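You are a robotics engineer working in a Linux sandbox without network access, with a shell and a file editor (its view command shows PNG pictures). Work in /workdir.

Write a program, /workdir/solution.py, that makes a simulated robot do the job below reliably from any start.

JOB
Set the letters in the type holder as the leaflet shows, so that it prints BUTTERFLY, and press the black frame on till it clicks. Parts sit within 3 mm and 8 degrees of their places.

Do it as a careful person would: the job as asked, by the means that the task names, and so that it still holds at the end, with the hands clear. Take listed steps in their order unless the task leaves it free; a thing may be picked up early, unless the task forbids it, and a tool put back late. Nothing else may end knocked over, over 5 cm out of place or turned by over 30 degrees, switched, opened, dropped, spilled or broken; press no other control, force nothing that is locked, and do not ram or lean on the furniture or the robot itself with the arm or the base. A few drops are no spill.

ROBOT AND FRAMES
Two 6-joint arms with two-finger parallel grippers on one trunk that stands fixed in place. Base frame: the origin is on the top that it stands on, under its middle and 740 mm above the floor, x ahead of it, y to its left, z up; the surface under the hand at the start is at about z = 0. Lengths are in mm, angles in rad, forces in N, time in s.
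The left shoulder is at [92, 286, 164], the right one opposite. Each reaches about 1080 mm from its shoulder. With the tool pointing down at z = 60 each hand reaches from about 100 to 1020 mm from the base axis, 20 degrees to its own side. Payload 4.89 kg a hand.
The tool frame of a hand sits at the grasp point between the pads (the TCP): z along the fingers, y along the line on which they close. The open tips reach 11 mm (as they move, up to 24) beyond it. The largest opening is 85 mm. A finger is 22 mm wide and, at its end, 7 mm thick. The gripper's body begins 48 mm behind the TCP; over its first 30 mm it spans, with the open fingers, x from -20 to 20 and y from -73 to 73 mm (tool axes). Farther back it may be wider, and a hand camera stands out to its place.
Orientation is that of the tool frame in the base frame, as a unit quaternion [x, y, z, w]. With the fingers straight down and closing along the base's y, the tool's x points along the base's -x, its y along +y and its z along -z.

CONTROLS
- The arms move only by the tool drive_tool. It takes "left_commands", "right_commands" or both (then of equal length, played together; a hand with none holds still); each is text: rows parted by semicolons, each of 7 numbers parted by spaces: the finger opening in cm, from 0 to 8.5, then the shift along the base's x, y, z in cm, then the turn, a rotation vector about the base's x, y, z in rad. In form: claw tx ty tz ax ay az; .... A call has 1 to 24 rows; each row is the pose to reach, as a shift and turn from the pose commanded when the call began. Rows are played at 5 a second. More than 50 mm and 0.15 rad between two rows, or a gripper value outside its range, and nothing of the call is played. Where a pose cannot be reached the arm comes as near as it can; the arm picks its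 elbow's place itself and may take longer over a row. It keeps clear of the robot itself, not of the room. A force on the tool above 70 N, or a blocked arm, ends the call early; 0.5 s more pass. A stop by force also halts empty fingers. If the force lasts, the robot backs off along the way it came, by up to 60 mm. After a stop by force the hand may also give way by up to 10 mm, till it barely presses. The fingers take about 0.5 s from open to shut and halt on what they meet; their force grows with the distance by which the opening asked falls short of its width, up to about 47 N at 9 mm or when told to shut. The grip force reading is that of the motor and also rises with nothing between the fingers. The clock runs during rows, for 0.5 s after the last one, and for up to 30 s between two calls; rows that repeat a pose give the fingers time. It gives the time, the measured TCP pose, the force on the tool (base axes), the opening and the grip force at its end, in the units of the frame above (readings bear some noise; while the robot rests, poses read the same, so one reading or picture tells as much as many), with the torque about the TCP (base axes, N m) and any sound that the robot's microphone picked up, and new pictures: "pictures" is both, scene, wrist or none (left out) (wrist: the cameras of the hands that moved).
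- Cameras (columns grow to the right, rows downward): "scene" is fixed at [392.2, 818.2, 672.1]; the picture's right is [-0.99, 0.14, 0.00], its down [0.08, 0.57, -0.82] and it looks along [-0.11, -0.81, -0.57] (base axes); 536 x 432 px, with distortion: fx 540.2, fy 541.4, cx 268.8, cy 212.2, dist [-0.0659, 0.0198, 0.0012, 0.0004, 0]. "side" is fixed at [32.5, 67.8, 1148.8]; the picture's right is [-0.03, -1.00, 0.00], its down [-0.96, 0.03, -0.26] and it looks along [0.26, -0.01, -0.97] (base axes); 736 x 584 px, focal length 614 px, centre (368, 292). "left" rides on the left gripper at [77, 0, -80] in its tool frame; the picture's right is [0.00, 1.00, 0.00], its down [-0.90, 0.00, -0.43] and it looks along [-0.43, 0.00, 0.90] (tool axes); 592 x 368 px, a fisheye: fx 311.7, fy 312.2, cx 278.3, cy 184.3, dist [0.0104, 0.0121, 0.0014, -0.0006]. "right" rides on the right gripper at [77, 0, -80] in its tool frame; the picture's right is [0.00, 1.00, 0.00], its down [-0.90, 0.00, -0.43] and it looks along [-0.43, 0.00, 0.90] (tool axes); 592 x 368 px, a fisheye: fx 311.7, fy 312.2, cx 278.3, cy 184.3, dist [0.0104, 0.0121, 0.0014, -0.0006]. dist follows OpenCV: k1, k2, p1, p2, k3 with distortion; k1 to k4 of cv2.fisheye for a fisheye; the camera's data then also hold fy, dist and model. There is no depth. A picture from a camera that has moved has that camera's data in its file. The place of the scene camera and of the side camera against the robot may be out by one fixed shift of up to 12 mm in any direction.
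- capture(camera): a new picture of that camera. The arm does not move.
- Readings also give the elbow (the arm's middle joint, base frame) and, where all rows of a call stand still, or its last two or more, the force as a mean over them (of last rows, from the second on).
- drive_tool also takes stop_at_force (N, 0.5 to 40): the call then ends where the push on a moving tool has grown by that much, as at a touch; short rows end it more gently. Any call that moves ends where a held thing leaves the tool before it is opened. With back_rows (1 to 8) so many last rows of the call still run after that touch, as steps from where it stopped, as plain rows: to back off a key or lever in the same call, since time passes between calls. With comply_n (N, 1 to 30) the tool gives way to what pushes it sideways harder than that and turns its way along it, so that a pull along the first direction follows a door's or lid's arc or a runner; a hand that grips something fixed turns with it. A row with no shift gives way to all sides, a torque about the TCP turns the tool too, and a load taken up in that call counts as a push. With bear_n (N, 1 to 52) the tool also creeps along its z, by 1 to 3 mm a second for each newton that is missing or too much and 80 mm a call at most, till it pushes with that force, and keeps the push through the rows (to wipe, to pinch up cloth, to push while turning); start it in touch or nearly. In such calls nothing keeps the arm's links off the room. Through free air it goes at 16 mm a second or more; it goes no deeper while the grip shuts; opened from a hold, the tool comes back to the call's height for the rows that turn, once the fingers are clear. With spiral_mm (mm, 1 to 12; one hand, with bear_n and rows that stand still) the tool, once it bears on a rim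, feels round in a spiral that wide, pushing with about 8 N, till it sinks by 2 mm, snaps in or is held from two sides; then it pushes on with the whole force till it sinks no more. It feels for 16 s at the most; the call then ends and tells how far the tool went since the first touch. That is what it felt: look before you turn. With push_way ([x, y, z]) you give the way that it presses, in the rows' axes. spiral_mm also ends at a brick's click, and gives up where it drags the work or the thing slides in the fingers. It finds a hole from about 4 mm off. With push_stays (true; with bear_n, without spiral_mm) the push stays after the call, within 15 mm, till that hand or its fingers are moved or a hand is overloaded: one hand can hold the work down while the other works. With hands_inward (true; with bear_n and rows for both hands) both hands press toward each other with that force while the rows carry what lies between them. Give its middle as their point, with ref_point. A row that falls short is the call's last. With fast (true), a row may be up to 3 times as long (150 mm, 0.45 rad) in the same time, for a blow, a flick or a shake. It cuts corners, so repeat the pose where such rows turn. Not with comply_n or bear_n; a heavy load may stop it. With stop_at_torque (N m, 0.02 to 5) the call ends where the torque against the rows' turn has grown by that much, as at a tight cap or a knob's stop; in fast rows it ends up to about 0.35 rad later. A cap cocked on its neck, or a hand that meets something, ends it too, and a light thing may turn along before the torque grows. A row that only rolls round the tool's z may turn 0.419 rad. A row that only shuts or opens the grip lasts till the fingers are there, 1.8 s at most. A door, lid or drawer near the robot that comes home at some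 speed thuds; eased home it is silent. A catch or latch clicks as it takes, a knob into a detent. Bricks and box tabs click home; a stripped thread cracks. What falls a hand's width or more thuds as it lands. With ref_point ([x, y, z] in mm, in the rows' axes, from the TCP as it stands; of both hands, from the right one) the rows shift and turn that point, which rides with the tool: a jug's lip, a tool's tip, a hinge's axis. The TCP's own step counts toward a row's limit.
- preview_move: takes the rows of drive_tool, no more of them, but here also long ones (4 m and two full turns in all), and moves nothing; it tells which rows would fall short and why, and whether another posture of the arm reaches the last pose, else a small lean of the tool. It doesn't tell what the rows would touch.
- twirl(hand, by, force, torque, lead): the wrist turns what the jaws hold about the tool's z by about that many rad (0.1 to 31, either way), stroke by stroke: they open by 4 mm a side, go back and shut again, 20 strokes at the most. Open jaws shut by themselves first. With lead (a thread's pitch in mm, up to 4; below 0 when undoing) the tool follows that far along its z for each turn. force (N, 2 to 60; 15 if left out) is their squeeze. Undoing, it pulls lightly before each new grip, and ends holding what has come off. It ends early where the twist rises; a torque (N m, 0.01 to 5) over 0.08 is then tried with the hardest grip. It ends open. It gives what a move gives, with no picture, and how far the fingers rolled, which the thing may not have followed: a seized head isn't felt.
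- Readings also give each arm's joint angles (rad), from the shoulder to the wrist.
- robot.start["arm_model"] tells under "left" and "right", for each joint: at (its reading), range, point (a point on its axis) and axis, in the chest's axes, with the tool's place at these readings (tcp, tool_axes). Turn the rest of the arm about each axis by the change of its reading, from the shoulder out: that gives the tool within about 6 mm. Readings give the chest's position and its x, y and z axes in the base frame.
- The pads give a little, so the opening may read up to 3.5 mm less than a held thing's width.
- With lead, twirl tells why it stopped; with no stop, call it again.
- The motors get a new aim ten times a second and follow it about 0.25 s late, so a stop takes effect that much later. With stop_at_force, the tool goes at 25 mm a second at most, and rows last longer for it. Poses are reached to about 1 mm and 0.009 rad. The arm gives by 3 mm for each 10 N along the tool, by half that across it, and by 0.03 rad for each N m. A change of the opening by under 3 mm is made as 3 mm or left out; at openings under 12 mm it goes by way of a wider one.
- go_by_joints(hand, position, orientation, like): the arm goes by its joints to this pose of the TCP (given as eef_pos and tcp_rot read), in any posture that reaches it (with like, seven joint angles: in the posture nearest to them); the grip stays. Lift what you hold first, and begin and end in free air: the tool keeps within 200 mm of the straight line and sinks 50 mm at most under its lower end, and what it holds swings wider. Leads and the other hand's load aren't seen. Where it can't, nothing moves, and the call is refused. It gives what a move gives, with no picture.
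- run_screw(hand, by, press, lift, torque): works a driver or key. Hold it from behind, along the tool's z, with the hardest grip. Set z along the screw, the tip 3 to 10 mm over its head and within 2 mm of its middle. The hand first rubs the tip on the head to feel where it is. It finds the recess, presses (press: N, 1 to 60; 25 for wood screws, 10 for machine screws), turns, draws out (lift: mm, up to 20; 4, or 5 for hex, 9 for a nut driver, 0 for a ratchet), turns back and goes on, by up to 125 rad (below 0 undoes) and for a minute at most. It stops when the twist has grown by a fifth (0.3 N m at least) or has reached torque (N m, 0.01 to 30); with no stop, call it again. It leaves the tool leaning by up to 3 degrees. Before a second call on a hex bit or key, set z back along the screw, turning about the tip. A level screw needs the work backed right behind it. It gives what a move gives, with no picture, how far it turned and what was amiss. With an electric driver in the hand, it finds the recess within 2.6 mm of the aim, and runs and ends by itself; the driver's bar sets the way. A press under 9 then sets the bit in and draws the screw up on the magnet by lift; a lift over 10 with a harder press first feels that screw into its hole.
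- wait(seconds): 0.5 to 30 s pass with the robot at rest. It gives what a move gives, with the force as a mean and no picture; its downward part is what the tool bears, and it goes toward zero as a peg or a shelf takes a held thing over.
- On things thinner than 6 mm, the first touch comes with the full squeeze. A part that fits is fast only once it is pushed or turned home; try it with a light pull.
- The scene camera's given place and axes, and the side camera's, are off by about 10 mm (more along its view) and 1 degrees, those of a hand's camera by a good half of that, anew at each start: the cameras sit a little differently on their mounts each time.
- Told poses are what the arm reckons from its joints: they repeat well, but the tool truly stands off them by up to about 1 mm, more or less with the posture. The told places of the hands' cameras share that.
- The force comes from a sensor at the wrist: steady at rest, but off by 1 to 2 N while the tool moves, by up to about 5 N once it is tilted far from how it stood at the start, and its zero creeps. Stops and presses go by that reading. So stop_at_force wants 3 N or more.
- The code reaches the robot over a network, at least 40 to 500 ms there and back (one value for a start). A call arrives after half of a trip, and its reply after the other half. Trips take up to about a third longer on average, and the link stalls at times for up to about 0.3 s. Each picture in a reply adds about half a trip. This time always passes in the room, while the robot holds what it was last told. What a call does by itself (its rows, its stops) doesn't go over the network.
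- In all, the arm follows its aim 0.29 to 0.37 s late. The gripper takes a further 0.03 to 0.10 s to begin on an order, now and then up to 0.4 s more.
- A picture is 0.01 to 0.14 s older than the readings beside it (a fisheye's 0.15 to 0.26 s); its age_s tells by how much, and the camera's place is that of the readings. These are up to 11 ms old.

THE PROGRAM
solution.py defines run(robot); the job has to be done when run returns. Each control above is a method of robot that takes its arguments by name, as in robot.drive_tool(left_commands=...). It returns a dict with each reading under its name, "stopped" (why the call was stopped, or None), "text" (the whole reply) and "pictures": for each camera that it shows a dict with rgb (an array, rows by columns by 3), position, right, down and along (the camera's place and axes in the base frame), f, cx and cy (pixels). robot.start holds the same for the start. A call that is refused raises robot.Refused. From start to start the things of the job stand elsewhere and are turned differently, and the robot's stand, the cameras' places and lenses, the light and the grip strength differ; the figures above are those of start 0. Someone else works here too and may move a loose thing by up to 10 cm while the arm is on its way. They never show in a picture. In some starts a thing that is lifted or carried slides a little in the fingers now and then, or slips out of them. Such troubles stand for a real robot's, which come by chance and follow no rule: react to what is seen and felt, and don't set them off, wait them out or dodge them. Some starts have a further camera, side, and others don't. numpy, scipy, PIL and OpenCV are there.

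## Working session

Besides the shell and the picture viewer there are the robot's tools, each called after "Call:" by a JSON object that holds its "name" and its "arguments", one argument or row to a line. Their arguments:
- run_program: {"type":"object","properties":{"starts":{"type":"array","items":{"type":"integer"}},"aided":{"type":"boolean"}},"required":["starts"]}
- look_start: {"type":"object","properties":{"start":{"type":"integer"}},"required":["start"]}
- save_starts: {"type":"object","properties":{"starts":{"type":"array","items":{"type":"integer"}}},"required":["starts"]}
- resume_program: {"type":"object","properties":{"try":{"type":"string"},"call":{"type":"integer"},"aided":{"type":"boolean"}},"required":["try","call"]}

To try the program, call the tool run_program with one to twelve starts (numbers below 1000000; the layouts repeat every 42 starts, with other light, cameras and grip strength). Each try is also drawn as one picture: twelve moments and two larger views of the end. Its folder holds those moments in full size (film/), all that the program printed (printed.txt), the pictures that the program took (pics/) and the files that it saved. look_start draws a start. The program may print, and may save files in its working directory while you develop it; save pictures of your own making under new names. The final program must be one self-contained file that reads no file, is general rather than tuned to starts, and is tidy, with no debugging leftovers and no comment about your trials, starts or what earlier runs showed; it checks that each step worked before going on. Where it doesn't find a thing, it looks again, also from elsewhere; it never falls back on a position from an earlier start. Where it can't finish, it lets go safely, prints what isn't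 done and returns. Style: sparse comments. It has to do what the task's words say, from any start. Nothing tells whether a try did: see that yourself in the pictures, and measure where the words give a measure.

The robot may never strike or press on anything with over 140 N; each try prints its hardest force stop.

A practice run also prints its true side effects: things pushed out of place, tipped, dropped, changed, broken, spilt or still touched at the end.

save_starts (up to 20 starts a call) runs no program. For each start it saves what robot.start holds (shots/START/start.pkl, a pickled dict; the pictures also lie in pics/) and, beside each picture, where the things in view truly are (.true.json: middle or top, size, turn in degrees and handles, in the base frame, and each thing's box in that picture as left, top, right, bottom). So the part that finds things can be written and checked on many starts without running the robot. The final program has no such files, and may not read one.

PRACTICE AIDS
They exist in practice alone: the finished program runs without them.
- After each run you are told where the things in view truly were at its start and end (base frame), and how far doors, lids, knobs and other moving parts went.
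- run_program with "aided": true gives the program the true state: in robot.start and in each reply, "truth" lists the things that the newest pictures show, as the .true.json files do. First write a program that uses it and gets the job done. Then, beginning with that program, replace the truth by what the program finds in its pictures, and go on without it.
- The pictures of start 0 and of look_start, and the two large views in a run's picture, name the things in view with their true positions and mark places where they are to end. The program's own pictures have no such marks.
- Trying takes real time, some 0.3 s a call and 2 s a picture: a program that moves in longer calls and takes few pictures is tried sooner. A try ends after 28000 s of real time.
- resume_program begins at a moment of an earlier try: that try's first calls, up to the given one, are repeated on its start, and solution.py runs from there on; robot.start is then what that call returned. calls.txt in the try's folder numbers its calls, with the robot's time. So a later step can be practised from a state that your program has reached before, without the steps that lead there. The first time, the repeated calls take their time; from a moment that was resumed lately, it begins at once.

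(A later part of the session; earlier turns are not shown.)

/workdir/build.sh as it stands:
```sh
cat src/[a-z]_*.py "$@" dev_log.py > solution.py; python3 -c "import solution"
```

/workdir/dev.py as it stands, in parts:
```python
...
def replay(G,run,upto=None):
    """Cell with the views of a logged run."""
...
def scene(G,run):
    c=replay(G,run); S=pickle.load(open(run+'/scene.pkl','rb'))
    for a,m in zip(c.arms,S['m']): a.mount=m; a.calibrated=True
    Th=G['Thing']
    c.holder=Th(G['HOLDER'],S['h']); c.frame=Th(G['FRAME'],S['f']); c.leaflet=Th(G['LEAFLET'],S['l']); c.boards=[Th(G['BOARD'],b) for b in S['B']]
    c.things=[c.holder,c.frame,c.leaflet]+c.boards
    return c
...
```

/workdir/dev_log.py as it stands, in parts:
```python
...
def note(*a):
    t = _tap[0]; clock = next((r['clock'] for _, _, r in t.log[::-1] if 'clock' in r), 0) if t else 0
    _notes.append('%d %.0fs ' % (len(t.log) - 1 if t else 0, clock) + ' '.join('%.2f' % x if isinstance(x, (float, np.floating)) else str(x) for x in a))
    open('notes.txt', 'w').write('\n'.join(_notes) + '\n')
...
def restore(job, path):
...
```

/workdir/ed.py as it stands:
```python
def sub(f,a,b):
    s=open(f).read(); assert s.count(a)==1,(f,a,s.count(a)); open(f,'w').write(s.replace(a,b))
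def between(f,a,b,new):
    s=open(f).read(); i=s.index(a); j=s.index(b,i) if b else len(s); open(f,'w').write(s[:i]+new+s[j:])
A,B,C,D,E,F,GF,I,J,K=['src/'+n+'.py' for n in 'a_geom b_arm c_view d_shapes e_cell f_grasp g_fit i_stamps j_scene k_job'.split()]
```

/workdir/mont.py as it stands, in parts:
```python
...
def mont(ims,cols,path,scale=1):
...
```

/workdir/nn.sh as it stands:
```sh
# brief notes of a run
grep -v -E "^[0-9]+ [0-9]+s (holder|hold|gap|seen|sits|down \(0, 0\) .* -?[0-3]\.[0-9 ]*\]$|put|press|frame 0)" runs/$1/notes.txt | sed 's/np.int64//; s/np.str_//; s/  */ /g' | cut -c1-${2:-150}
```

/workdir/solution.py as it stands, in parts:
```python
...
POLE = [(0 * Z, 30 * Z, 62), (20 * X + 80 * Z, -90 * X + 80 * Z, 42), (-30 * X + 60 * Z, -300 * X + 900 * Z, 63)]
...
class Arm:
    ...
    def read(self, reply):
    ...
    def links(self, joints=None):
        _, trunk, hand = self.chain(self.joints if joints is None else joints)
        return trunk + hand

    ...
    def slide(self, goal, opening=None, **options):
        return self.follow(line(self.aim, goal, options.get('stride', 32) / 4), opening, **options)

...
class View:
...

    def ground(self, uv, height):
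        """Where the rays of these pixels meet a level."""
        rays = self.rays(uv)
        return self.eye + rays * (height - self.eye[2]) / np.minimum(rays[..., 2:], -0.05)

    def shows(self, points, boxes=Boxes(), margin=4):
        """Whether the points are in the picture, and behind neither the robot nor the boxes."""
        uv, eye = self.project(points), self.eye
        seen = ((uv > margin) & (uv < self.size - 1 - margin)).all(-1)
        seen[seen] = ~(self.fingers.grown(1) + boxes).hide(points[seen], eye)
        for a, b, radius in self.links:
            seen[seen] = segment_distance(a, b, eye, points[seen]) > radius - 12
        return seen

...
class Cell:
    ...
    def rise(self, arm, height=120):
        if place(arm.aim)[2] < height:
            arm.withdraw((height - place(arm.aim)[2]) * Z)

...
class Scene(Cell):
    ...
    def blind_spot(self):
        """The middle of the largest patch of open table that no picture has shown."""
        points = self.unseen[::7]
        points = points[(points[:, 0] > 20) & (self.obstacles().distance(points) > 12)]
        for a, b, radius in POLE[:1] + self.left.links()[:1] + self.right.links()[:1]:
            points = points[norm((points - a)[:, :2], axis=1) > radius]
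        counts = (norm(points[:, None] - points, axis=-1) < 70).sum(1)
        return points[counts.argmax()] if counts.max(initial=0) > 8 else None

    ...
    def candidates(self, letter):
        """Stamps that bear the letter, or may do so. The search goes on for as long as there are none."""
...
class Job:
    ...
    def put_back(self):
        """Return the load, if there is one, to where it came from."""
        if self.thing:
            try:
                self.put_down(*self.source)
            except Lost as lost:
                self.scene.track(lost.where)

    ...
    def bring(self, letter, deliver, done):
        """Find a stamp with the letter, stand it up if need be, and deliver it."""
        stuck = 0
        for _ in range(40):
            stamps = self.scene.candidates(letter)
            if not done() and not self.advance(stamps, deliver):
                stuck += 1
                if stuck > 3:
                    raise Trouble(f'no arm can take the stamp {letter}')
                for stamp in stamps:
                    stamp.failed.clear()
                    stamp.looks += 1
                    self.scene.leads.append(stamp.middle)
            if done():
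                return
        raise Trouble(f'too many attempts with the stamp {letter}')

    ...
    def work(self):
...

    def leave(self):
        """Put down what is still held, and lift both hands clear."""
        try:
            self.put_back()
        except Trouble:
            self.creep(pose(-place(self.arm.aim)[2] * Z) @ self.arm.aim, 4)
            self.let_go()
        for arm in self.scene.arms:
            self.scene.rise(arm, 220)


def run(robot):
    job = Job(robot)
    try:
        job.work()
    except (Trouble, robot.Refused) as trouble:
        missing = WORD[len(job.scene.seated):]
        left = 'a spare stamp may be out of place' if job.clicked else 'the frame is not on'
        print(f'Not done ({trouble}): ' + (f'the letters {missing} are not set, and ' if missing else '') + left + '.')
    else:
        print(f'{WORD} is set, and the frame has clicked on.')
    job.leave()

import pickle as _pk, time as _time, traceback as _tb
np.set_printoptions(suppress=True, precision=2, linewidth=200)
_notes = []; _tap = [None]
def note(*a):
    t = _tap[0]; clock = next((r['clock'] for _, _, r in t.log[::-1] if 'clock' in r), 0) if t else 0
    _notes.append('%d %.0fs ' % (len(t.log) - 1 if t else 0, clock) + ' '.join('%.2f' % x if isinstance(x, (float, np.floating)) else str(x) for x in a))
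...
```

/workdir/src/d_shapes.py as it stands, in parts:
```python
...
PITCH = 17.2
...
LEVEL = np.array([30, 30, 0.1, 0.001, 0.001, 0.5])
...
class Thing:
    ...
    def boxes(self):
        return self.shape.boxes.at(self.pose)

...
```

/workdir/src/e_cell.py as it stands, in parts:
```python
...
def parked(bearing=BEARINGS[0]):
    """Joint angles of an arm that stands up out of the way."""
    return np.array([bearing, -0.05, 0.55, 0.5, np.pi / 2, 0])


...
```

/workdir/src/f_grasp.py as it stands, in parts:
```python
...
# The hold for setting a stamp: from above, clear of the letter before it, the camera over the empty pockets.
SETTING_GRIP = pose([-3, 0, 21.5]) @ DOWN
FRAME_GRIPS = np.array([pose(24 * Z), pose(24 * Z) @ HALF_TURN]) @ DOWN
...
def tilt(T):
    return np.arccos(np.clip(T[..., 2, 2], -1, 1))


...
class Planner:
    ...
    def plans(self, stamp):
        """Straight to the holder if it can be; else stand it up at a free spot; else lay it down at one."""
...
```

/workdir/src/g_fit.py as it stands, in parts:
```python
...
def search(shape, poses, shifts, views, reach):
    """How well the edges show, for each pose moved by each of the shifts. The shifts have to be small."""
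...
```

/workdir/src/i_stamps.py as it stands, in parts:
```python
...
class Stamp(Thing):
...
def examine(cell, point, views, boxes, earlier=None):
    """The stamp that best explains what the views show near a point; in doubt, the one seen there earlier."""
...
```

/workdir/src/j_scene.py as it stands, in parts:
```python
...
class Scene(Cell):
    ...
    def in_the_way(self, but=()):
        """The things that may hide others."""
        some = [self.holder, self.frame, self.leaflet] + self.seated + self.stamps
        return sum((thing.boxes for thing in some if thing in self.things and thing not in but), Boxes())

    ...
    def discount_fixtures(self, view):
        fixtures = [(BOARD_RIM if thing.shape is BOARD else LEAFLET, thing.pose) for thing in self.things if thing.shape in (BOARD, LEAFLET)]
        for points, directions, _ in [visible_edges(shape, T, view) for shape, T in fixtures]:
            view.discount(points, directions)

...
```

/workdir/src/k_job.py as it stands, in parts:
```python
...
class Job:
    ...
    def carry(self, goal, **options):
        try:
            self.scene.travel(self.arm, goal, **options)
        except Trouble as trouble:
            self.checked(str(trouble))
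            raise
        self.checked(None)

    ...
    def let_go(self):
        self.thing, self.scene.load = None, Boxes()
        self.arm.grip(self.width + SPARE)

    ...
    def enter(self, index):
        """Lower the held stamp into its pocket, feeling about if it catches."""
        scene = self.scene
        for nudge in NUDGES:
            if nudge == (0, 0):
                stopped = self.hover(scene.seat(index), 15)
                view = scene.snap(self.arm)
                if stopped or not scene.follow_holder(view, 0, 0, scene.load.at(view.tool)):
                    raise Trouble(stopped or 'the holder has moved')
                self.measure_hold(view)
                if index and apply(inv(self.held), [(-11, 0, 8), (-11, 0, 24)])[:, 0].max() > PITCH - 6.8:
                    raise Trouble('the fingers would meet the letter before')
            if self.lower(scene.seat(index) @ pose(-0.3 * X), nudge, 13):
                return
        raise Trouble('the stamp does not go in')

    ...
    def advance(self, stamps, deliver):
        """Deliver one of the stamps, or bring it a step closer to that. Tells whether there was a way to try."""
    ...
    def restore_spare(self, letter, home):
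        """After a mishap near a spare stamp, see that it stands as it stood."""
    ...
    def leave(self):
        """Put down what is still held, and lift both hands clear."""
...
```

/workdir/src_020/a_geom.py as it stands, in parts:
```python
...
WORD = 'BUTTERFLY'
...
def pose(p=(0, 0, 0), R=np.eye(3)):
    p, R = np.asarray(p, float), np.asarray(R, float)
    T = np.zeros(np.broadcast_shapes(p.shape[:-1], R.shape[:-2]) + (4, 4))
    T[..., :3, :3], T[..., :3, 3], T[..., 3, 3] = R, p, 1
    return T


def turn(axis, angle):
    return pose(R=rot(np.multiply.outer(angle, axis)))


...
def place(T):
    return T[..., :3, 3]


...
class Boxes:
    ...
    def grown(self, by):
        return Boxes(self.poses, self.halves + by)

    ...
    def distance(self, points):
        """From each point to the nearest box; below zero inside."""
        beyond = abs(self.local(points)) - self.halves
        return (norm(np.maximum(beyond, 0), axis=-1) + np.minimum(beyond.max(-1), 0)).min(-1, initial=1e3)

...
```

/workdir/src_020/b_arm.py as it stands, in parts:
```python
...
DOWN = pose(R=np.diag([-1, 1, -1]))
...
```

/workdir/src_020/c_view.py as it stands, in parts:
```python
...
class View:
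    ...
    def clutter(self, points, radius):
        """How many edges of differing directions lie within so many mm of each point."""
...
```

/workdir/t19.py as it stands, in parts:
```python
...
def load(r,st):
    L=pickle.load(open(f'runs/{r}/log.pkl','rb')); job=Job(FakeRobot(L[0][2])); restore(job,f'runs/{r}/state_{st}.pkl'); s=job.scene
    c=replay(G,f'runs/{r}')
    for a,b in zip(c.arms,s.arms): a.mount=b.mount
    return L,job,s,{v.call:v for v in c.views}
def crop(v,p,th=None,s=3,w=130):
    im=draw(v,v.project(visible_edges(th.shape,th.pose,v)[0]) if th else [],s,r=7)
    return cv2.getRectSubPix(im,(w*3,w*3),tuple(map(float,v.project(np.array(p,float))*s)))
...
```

```bash
cd /workdir && sed -n '/^11[0-9] /,/^17[0-9] /p' runs/037_start120/notes.txt | sed 's/np.int64//; s/np.str_//; s/  */ /g' | cut -c1-130 | head -60
```

```text
110 308s holder 0.62 [-0.19 -0.05 0.1 -0. -0. -0. ]
110 308s holder 0.62 [-0.19 -0.06 0.08 -0. -0. -0. ]
110 308s hold [0.13 0.58] [ 0.32 2.08 -1.28 0. 0. -0. ]
112 311s holder 0.57 [ 0.58 -0.43 -0.48 0. -0. 0.01]
112 311s hold [0.59 0.59] [-0.09 -0.18 -0.47 0.01 0. -0. ]
114 314s down (0, 0) [-0.24 -0.94 11.99]
117 317s down (-0.9, 0) [-0.94 0.06 10.89]
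120 320s down (0.9, 0) [ 0.93 -0.25 12.99]
123 323s down (0, 0.9) [ 0.21 1.38 12.39]
126 326s down (0, -0.9) [-0.51 -0.81 11.29]
129 330s holder 0.56 [-0.05 -0.31 0.06 -0. -0. -0. ]
129 330s hold [0.56 0.56] [-0.07 -0.09 -0.06 0. 0.01 -0. ]
131 332s down (0, 0) [ 0.43 0.09 12.91]
134 336s down (-1.5, 0.7) [-1.2 0.1 2.72]
136 339s holder 0.62 [ 0.03 0.2 -0.18 0. 0. -0. ]
136 339s sits R 0.47 0.96 [-0.11 0.7 0.26 -0.03 0.02 0.01]
136 339s > F [ 237.21 -233.36 23.49] 0 ('left', 0.7, 'setting', 0) False
137 342s seen F 0.41 0.91 [ 0.37 -0.03 0.01 -0. -0. 0.08]
139 347s gap 18.30
142 353s holder 0.60 [ 0.05 0.28 0.74 0. -0. 0. ]
142 353s holder 0.61 [ 0.04 0.28 0.74 0. -0. 0. ]
142 353s hold [0.46 0.5 ] [-0.22 -1.3 -0.2 -0.03 0.01 0. ]
144 356s holder 0.60 [ 0.09 -0.12 -0.24 0. 0. 0. ]
144 356s hold [0.44 0.4 ] [ 0.01 -0.09 -0.07 0. 0. 0. ]
146 360s down (0, 0) [ 0.32 -0.21 1. ]
148 363s holder 0.61 [-0.4 -0.06 0.06 -0. 0. -0.01]
148 363s sits F 0.24 0.92 [ 0.2 0.1 -0.03 0. 0.02 0. ]
149 367s search L ?268,314:0.60
151 370s search L L267,315:0.73
151 370s > L [267.96 315.24 7. ] 90 ('right', 0.7, (409), 0) [470. 180. 23.5]
156 380s trouble no clear way for the arm
156 380s > L [267.96 315.24 7. ] 90 ('right', 1.4, (409), 0) [470. 180. 23.5]
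160 382s trouble no clear way for the arm
160 382s > L [267.96 315.24 7. ] 90 ('right', 0, (409), 0) [470. 180. 23.5]
164 386s trouble no clear way for the arm
164 386s > L [267.96 315.24 7. ] 90 ('right', 0.7, (634), 0) [290. 140. 15.]
167 397s seen L 0.58 0.84 [-1.28 0.8 0. -0. -0. 0.01]
169 402s gap 18.10
171 407s hold [0.49 0.48] [-0.14 0.6 -0.23 -0. -0.01 -0. ]
```

```bash
cd /workdir && python3 - <<'E'
import glob,re,collections,numpy as np
seqs=[];S=[]
for f in sorted(glob.glob('runs/02[5-9]_*/notes.txt')+glob.glob('runs/03[0-57]_*/notes.txt')):
    cur=[]
    for l in open(f):
        m=re.search(r'down \((.*?)\) \[(.*?)\]',l)
        if m: cur.append((m.group(1),float(m.group(2).split()[2])))
        elif ' sits ' in l and cur:
            seqs.append((f[5:17],cur)); cur=[]; S.append([float(x) for x in re.search(r'\[(.*?)\]',l).group(1).split()])
print(len(seqs)); print(collections.Counter(c[-1][0] if len(c)>1 else 'first' for f,c in seqs))
for f,c in seqs:
    if len(c)>2: print(f,c)
print(np.round([c[0][1] for f,c in seqs if len(c)==2],1))
print(np.histogram([c[0][1] for f,c in seqs if len(c)==1],[-3,0,.5,1,1.5,2,3,4.5])[0])
S=np.array(S); print(S.mean(0).round(2),S.std(0).round(2))
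E
```

```text
327
Counter({'first': 285, '0.9, 0': 18, '-0.9, 0': 16, '0, 0': 3, '0, -0.9': 3, '-1.5, 0.7': 2})
025_start124 [('0, 0', 8.73), ('-0.9, 0', 8.53), ('0.9, 0', 0.42)]
025_start124 [('0, 0', 13.3), ('-0.9, 0', 13.3), ('0.9, 0', 13.4), ('0, 0.9', 13.2), ('0, -0.9', 13.6), ('0, 0', 13.54), ('-1.5, 0.7', 13.54), ('1.5, -0.7', 13.34), ('-1.5, -0.7', 11.14), ('1.5, 0.7', 13.24), ('0, 0', 0.83)]
026_start111 [('0, 0', 7.81), ('-0.9, 0', 8.51), ('0.9, 0', -0.29)]
026_start130 [('0, 0', 8.45), ('-0.9, 0', 8.36), ('0.9, 0', -0.36)]
026_start130 [('0, 0', 8.5), ('-0.9, 0', 8.61), ('0.9, 0', 0.3)]
027_start106 [('0, 0', 9.16), ('-0.9, 0', 9.06), ('0.9, 0', 8.66), ('0, 0.9', 9.46), ('0, -0.9', -0.14)]
027_start106 [('0, 0', 8.0), ('-0.9, 0', 8.21), ('0.9, 0', 8.01), ('0, 0.9', 9.1), ('0, -0.9', -0.19)]
027_start107 [('0, 0', 7.99), ('-0.9, 0', 8.1), ('0.9, 0', -0.1)]
027_start109 [('0, 0', 9.02), ('-0.9, 0', 9.32), ('0.9, 0', 8.32), ('0, 0.9', 9.63), ('0, -0.9', 0.53)]
027_start132 [('0, 0', 8.42), ('-0.9, 0', 8.92), ('0.9, 0', -0.09)]
027_start132 [('0, 0', 8.56), ('-0.9, 0', 9.56), ('0.9, 0', -0.24)]
027_start132 [('0, 0', 7.88), ('-0.9, 0', 8.48), ('0.9, 0', -0.27)]
030_start112 [('0, 0', 9.46), ('-0.9, 0', 9.06), ('0.9, 0', 9.66), ('0, 0.9', 10.56), ('0, -0.9', 9.06), ('0, 0', 0.6)]
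030_start113 [('0, 0', 8.82), ('-0.9, 0', 9.72), ('0.9, 0', 0.44)]
030_start113 [('0, 0', 8.29), ('-0.9, 0', 8.89), ('0.9, 0', -0.21)]
030_start115 [('0, 0', 8.01), ('-0.9, 0', 8.8), ('0.9, 0', -0.28)]
030_start119 [('0, 0', 9.65), ('-0.9, 0', 9.55), ('0.9, 0', 9.05), ('0, 0.9', 10.35), ('0, -0.9', 9.65), ('0, 0', 9.93), ('-1.5, 0.7', 1.93)]
030_start119 [('0, 0', 7.83), ('-0.9, 0', 8.48), ('0.9, 0', -0.43)]
030_start119 [('0, 0', 9.3), ('-0.9, 0', 9.4), ('0.9, 0', 0.9)]
031_start126 [('0, 0', 7.69), ('-0.9, 0', 7.3), ('0.9, 0', -1.4)]
031_start126 [('0, 0', 6.23), ('-0.9, 0', 6.95), ('0.9, 0', 5.18), ('0, 0.9', 5.4), ('0, -0.9', 4.89), ('0, 0', 0.33)]
033_start142 [('0, 0', 8.67), ('-0.9, 0', 9.88), ('0.9, 0', 0.48)]
033_start142 [('0, 0', 8.02), ('-0.9, 0', 7.83), ('0.9, 0', -0.18)]
033_start142 [('0, 0', 8.94), ('-0.9, 0', 9.94), ('0.9, 0', 0.34)]
037_start120 [('0, 0', 11.99), ('-0.9, 0', 10.89), ('0.9, 0', 12.99), ('0, 0.9', 12.39), ('0, -0.9', 11.29), ('0, 0', 12.91), ('-1.5, 0.7', 2.72)]
037_start220 [('0, 0', 8.49), ('-0.9, 0', 8.9), ('0.9, 0', 0.41)]
[10.9  8.4  8.7 11.  11.9 10.4  9.8  9.7  8.4  9.6  9.6  9.1  9.6 11.6
  9.1  9.4]
[51 80 87 44 18  4  1]
[ 0.12  0.23  0.21 -0.    0.    0.  ] [0.26 0.44 0.17 0.01 0.01 0.  ]
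```

```bash
cd /workdir && python3 - <<'E'
from ed import *
sub(F,"pose([-3, 0, 21.5]) @ DOWN","pose([-4.2, 0, 21.5]) @ DOWN")
sub(K,"> PITCH - 6.8:","> PITCH - 7.4:")
E
cat > x_spare2.py <<'E'


def run(robot):
    job = Job(robot); restore(job, '/workdir/runs/037_start146/state_s.pkl'); s = job.scene
    spares = {stamp.letter: stamp.pose for stamp in s.stamps if stamp.likeness > 0.85 and stamp.letter not in WORD}
    for letter, home in spares.items():
        def drop():
            job.carry(pose([30, 30, 20]) @ job.arm.aim @ turn(Z, 0.7) @ turn(Y, 0.3))
            job.mishaps.append(place(job.arm.tcp)); job.let_go(); note('DROP', letter)
            s.things.append(Stamp(home, LEVEL, letter)); s.things[-1].likeness = 0.95; s.things[-1].match = 0.6
        job.advance([t for t in s.stamps if t.letter == letter], drop)
    for letter, home in spares.items():
        try: job.restore_spare(letter, home)
        except Trouble as t: print(letter, t)
    job.leave()
E
bash build.sh x_spare2.py
```

```text
(no output)
```

Call:
{"name": "resume_program", "arguments": {
  "try": "037_start146",
  "call": 31
}}

```text
start 146: the program ran to its end; ended at 332 s after 80 calls; force stops 0; side effects: none; picture: runs/038_start146/film.png
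truly, at the start (base frame, mm): letter b stamp middle [395.0, 219.0, 23.0], turned -122.0 degrees; letter u stamp middle [254.0, -455.0, 23.0], turned 66.0 degrees; letter t stamp middle [268.0, 131.0, 23.0], turned -164.0 degrees; letter t stamp middle [375.0, -223.0, 15.0], turned 158.0 degrees; letter e stamp middle [309.0, 138.0, 23.0], turned -112.0 degrees; letter r stamp middle [145.0, 39.0, 15.0], turned 104.0 degrees; letter f stamp middle [193.0, -296.0, 15.0], turned 171.0 degrees; letter l stamp middle [237.0, 201.0, 23.0], turned -6.0 degrees; letter y stamp middle [446.0, 53.0, 23.0], turned -125.0 degrees; clamp frame middle [460.0, -357.0, 21.0], turned -90.0 degrees; stamp leaflet middle [627.0, -97.0, 133.0], turned -90.0 degrees; floral fabric middle [387.0, 430.0, 24.0], its own corners [[320.0, 520.0, 5.0], [261.0, 424.0, 0.0], [400.0, 341.0, 26.0], [510.0, 343.0, 1.0]], 23% lying open; letter a stamp middle [353.0, 226.0, 23.0], turned -95.0 degrees; letter v stamp middle [365.0, -297.0, 23.0], turned -85.0 degrees; type holder middle [317.0, -97.0, 16.0], turned -90.0 degrees; letter board middle [346.0, 157.0, 4.0], turned -95.0 degrees
truly, at the end (base frame, mm): letter b stamp middle [395.0, 219.0, 23.0], turned -122.0 degrees; letter u stamp middle [254.0, -455.0, 23.0], turned 66.0 degrees; letter t stamp middle [268.0, 131.0, 23.0], turned -164.0 degrees; letter t stamp middle [375.0, -223.0, 15.0], turned 158.0 degrees; letter e stamp middle [309.0, 138.0, 23.0], turned -112.0 degrees; letter r stamp middle [145.0, 39.0, 15.0], turned 104.0 degrees; letter f stamp middle [193.0, -296.0, 15.0], turned 171.0 degrees; letter l stamp middle [237.0, 201.0, 23.0], turned -6.0 degrees; letter y stamp middle [446.0, 53.0, 23.0], turned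 -125.0 degrees; clamp frame middle [460.0, -357.0, 21.0], turned -90.0 degrees; letter v stamp middle [364.0, -298.0, 23.0], turned -84.0 degrees; type board middle [380.0, -357.0, 9.0], turned -90.0 degrees; type holder middle [317.0, -97.0, 16.0], turned -90.0 degrees; stamp leaflet middle [627.0, -97.0, 133.0], turned -90.0 degrees; letter p stamp middle [339.0, 87.0, 23.0], turned -89.0 degrees
A no arm can take the stamp A
calls 81 real 277 cpu 63
```

```bash
cd /workdir && bash nn.sh 038_start146 140; cat > t39.py <<'E'
from t19 import *
_,job,s,_=load('037_start146','s')
c=replay(G,'runs/038_start146')
for a,b in zip(c.arms,s.arms): a.mount=b.mount
V={v.call:v for v in c.views}; print(list(V))
E
python3 t39.py
```

```text
0 90s > A [352.66 226.32 23.41] 0 ('left', 0.7, 'setting', 0) False
6 105s DROP A
6 105s > P [339.18 87.02 23.47] 0 ('left', 0.7, 'setting', 0) False
12 119s DROP P
12 119s > V [ 364.99 -297.7 23.54] 0 ('right', 0.7, 'setting', 0) False
22 142s DROP V
23 146s search A ?415,182:0.66 ?444,331:0.72
24 153s search A ?415,182:0.66 ?444,331:0.70
25 156s search A ?444,331:0.70 ?415,182:0.57
27 162s search A ?415,182:0.57 A445,331:0.67
28 170s search A ?415,182:0.57 A444,331:0.82
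29 176s search A ?415,182:0.57 A444,331:0.86
30 182s search A ?415,182:0.57 A444,331:0.85
31 190s search P ?415,182:0.57 A444,331:0.85
32 196s search P A444,331:0.85 P416,182:0.91
32 196s > P [416.13 182.9 15.01] 90 ('left', 0.7, (1627), 0) [430. 140. 23.5]
44 225s > P [430.6 139.31 23.5 ] 0 ('left', 0.7, 'setting', 0) False
54 250s search V A444,331:0.85 ?441,-194:0.74
55 254s search V A444,331:0.85 ?441,-195:0.62
57 259s search V A444,331:0.85 ?441,-195:0.62
57 259s > None [ 441.33 -195.45 6.99] 90 ('left', 0.7, (2240), 0) [ 450. -160. 15.5]
60 275s > V [ 440.98 -195.51 7. ] 90 ('left', 0.7, (2240), 0) [ 450. -160. 15.5]
69 303s > V [ 449.97 -160.17 15.5 ] 0 ('right', 0.7, 'setting', 0) False
[1, 7, 16, 23, 24, 25, 27, 28, 29, 30, 31, 32, 35, 40, 45, 49, 54, 55, 57, 60, 61, 65, 71, 75]
```

```bash
cd /workdir && cat >> t39.py <<'E'
p=np.array([444,331,7.]); boxes=s.in_the_way(s.stamps)
s.things=[t for t in s.things if getattr(t,'letter','')!='A']
v=V[28]; s.discount_fixtures(v); e=examine(s,p,[v],boxes); s.things.append(e); print(e.letter,e.middle,tilt(e.pose),e.pose[:3,2],s.clutter.boxes.distance(e.middle))
mont([crop(V[k],p,e if k==28 else None,2.5) for k in (24,27,28)],3,'v/a.png')
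for a in s.arms: a.joints=parked()
for n in range(4):
    g=next(job.planner.plans(e),None); print(n,g and (g.name,g.width))
    s.clutter.shape.boxes=s.clutter.shape.boxes.grown(-6*(Y+Z))
E
python3 t39.py
```

```text
[1, 7, 16, 23, 24, 25, 27, 28, 29, 30, 31, 32, 35, 40, 45, 49, 54, 55, 57, 60, 61, 65, 71, 75]
None [444.18 331.39   7.  ] 1.5707963358748707 [-0.7  -0.71 -0.  ] -0.815682670860383
0 None
1 None
2 (('left', 0.7, np.int64(1246), 0), np.int64(18))
3 (('left', 0.7, np.int64(2302), 0), np.int64(18))
```

View /workdir/v/a.png

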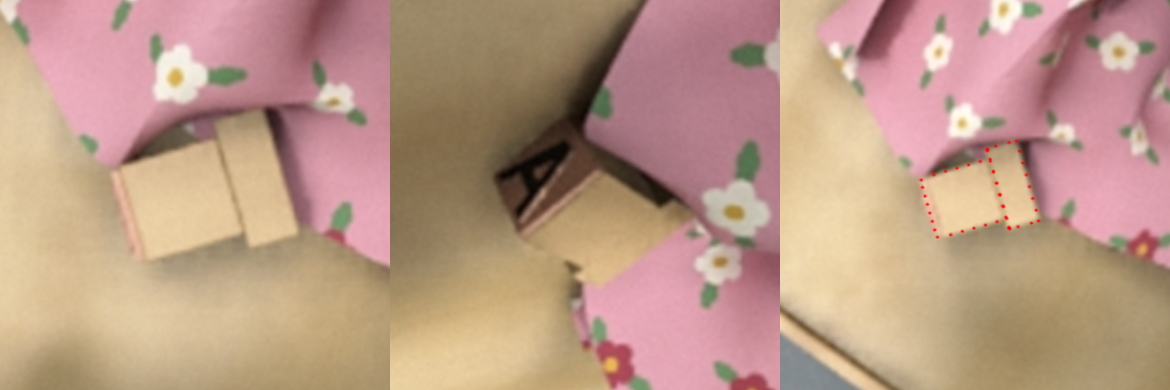

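```bash
cd /workdir && python3 - <<'E'
from ed import *
sub(K,'''        """Find a stamp with the letter, stand it up if need be, and deliver it."""
        stuck = 0
        for _ in range(40):
            stamps = self.scene.candidates(letter)
''','''        """Find a stamp with the letter, stand it up if need be, and deliver it. As a last resort the fingers may brush the cloth."""
        stuck = 0
        for _ in range(40):
            self.scene.clutter.pose = pose()
            stamps = self.scene.candidates(letter)
            self.scene.clutter.pose = pose(-8 * stuck * Z)
''')
sub(K,"if stuck > 3:","if stuck > 4:")
between(K,"    def leave(self):",None,'''    def leave(self):
        """Put down what is still held, and lift both hands clear."""
        try:
            self.put_back()
        except Trouble:
            if self.thing:
                self.arm.slide(pose(-place(self.arm.aim)[2] * Z) @ self.arm.aim, stride=2, stop_at_force=4)
                self.let_go()
        for arm in self.scene.arms:
            self.scene.rise(arm, 220)

    def undone(self):
        if self.clicked:
            return 'a spare stamp may be out of place'
        missing = WORD[len(self.scene.seated):]
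        return f'the letters {missing} and the frame are not set' if missing else 'the frame is not on'


def run(robot):
    job = Job(robot)
    try:
        job.work()
    except (Trouble, robot.Refused) as trouble:
        print(f'Not done: {job.undone()} ({trouble}).')
    else:
        print(f'{WORD} is set, and the frame has clicked on.')
    job.leave()
''')
E
cat > final.sh <<'E'
cat src/[a-z]_*.py | grep -v '# dev$' | sed -e :a -e '/^\n*$/{$d;N;ba' -e '}' > solution.py; python3 -c "import solution"
E
bash final.sh; wc -l solution.py; python3 -m pyflakes solution.py 2>&1 | head; python3 -m pycodestyle --max-line-length=150 solution.py 2>&1 | head -20; grep -n "note(\|checkpoint\|open(" solution.py; awk 'length>140 {print FILENAME": "FNR": "length}' solution.py
python3 - <<'E'
import ast,re,collections
src=open('/workdir/solution.py').read(); t=ast.parse(src)
names=set()
for n in ast.walk(t):
    if isinstance(n,(ast.FunctionDef,ast.ClassDef)): names.add(n.name)
    if isinstance(n,ast.Name) and isinstance(n.ctx,ast.Store): names.add(n.id)
    if isinstance(n,ast.Attribute) and isinstance(n.ctx,ast.Store): names.add(n.attr)
loads=collections.Counter([n.id for n in ast.walk(t) if isinstance(n,ast.Name) and isinstance(n.ctx,ast.Load)]+[n.attr for n in ast.walk(t) if isinstance(n,ast.Attribute) and isinstance(n.ctx,ast.Load)])
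print('unused',[n for n in names if not loads[n]])
for f in ast.walk(t):
    if isinstance(f,ast.FunctionDef):
        st={n.id for n in ast.walk(f) if isinstance(n,ast.Name) and isinstance(n.ctx,ast.Store)}|{a.arg for a in f.args.args}
        ld={n.id for n in ast.walk(f) if isinstance(n,ast.Name) and isinstance(n.ctx,ast.Load)}
        if st-ld-{'_','self'}: print(f.name,st-ld-{'_','self'})
E
```

```text
1964 solution.py
python3.13: No module named pyflakes
python3.13: No module named pycodestyle
solution.py: 439: 148
solution.py: 905: 142
solution.py: 1021: 142
solution.py: 1283: 141
solution.py: 1296: 142
solution.py: 1350: 141
solution.py: 1367: 142
solution.py: 1448: 151
solution.py: 1468: 148
solution.py: 1564: 142
unused ['run', '_', '__add__', 'ground']
blind_spot {'b'}
```

```bash
cd /workdir && python3 - <<'E'
from ed import *
between(C,"    def ground(self","    def shows(","")
sub(J,'''        for a, b, radius in POLE[:1] + self.left.links()[:1] + self.right.links()[:1]:
            points = points[norm((points - a)[:, :2], axis=1) > radius]''','''        for foot, _, radius in POLE[:1] + self.left.links()[:1] + self.right.links()[:1]:
            points = points[norm((points - foot)[:, :2], axis=1) > radius]''')
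E
bash final.sh; grep -n "rays\|\.bend" solution.py; awk 'length>138 {print FNR": "$0}' solution.py; grep -n "#" solution.py | grep -v "# ----"
```

```text
375:        return self.centre + self.focal * local[..., :2] / radius * self.bend(np.arctan2(radius, local[..., 2:]))
381:    def rays(self, uv):
385:        angle = np.interp(radius, self.bend(angles), angles)
434:         sums = cv2.integral(np.maximum(strength - 0.2, 0)[..., None] * np.dstack([direction * 0 + 1, np.cos(2 * direction), np.sin(2 * direction)]))
900:                 if self.cell.room(grasp.arm, path, grasp.opening, [frame], grasp.idle).min() > 3 and abs(np.diff(joints, axis=0)).max() < 0.6:
1016:     sightings = [locate(thing.shape, start, (39, 39), 0.06, [view], 3, np.arange(-24, 25, 6), LEVEL + 12 * np.eye(6)[2])[0] for view in views]
1278:         fixtures = [(BOARD_RIM if thing.shape is BOARD else LEAFLET, thing.pose) for thing in self.things if thing.shape in (BOARD, LEAFLET)]
1291:             holder, match = locate(HOLDER, pose([x - 50, y, 0]) @ ACROSS, (160, 200), 0.5, [view], 5, (-12, 0, 12), LEVEL + 12 * np.eye(6)[2])
1345:         views = [self.look(np.array([max(110, x + dx), y - dy * arm.sign, 15]), 235, Z + (slant + 1e-3) * X, 0.6, [arm]) for dx, dy in stops]
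1362:         self.leaflet, match = locate(LEAFLET, pose((self.holder.middle - self.leaflet.middle) * Y) @ self.leaflet.pose, (0, 120), 0, views, 3)
1412:         frame, match = locate(FRAME, self.frame.pose, (12, 12), 0.05, views, 2, slack=self.frame.slack, boxes=self.in_the_way([self.frame]))
1443:         fits = [locate(FRAME, pose(rough.middle + ray * (height - rough.middle[2]) / ray[2]) @ turn(Z, heading), (39, 39), 0.08, views, 3, boxes=boxes)
1463:         self.things += [stamp for stamp in found if stamp.merit > 0.6 or clutter.distance(stamp.middle) > 25 or earlier and stamp.is_at(earlier, 3)]
1559:             least = 0.55 if self.outskirts or any(stamp.merit > 0.55 and not stamp.letter and stamp.looks < 4 for stamp in self.stamps) else 0
504:# A stamp's z points to its rubber face, its y to the top of its letter; the origin is its middle.
713:# The hold for setting a stamp: from above, clear of the letter before it, the camera over the empty pockets.
720:# Ways to come in, the surest first: by how much the jaws are askew (they square the stamp as they close), and their spare opening.
1047:# Where a letter reads the right way round: the rubber face, seen from within, and the label on the front.
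```

```bash
cd /workdir && ls && wc -l solution.py src/*.py && grep -n "rays" src/*.py | head && awk 'length>138 {print FILENAME": "FNR": "length}' src/*.py
```

```text
build.sh
dev.py
dev_log.py
ed.py
exp1.py
exp2.py
exp3.py
exp4.py
exp5.py
exp_base.py
final.sh
fing.py
kin0.py
m1.py
mont.py
nn.sh
odd.sh
p1.py
p2.py
p3.py
p4.py
par.sh
pics
room.py
runs
shots
solution.py
src
src_020
start0
t1.py
t10.py
t11.py
t12.py
t13.py
t14.py
t15.py
t16.py
t17.py
t18.py
t19.py
t2.py
t20.py
t21.py
t22.py
t23.py
t24.py
t25.py
t26.py
t27.py
t28.py
t28b.py
t29.py
t3.py
t30.py
t31.py
t32.py
t33.py
t34.py
t35.py
t36.py
t37.py
t38.py
t39.py
t4.py
t5.py
t6.py
t7.py
t8.py
t9.py
t_flip.py
t_mc.py
t_plan.py
tr.py
tr2.py
v
vis0.py
x_drop.py
x_drop0.py
x_frame.py
x_prev.py
x_spare.py
x_spare2.py
  1959 solution.py
   161 src/a_geom.py
   162 src/b_arm.py
   141 src/c_view.py
    80 src/d_shapes.py
   166 src/e_cell.py
   210 src/f_grasp.py
   107 src/g_fit.py
   222 src/i_stamps.py
   342 src/j_scene.py
   390 src/k_job.py
  3940 total
src/c_view.py:58:    def rays(self, uv):
src/c_view.py: 111: 148
src/f_grasp.py: 190: 142
src/g_fit.py: 96: 142
src/j_scene.py: 29: 141
src/j_scene.py: 42: 142
src/j_scene.py: 96: 141
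src/j_scene.py: 113: 142
src/j_scene.py: 164: 140
src/j_scene.py: 197: 151
src/j_scene.py: 218: 148
src/j_scene.py: 314: 142
src/j_scene.py: 339: 175
src/k_job.py: 206: 157
src/k_job.py: 355: 204
```

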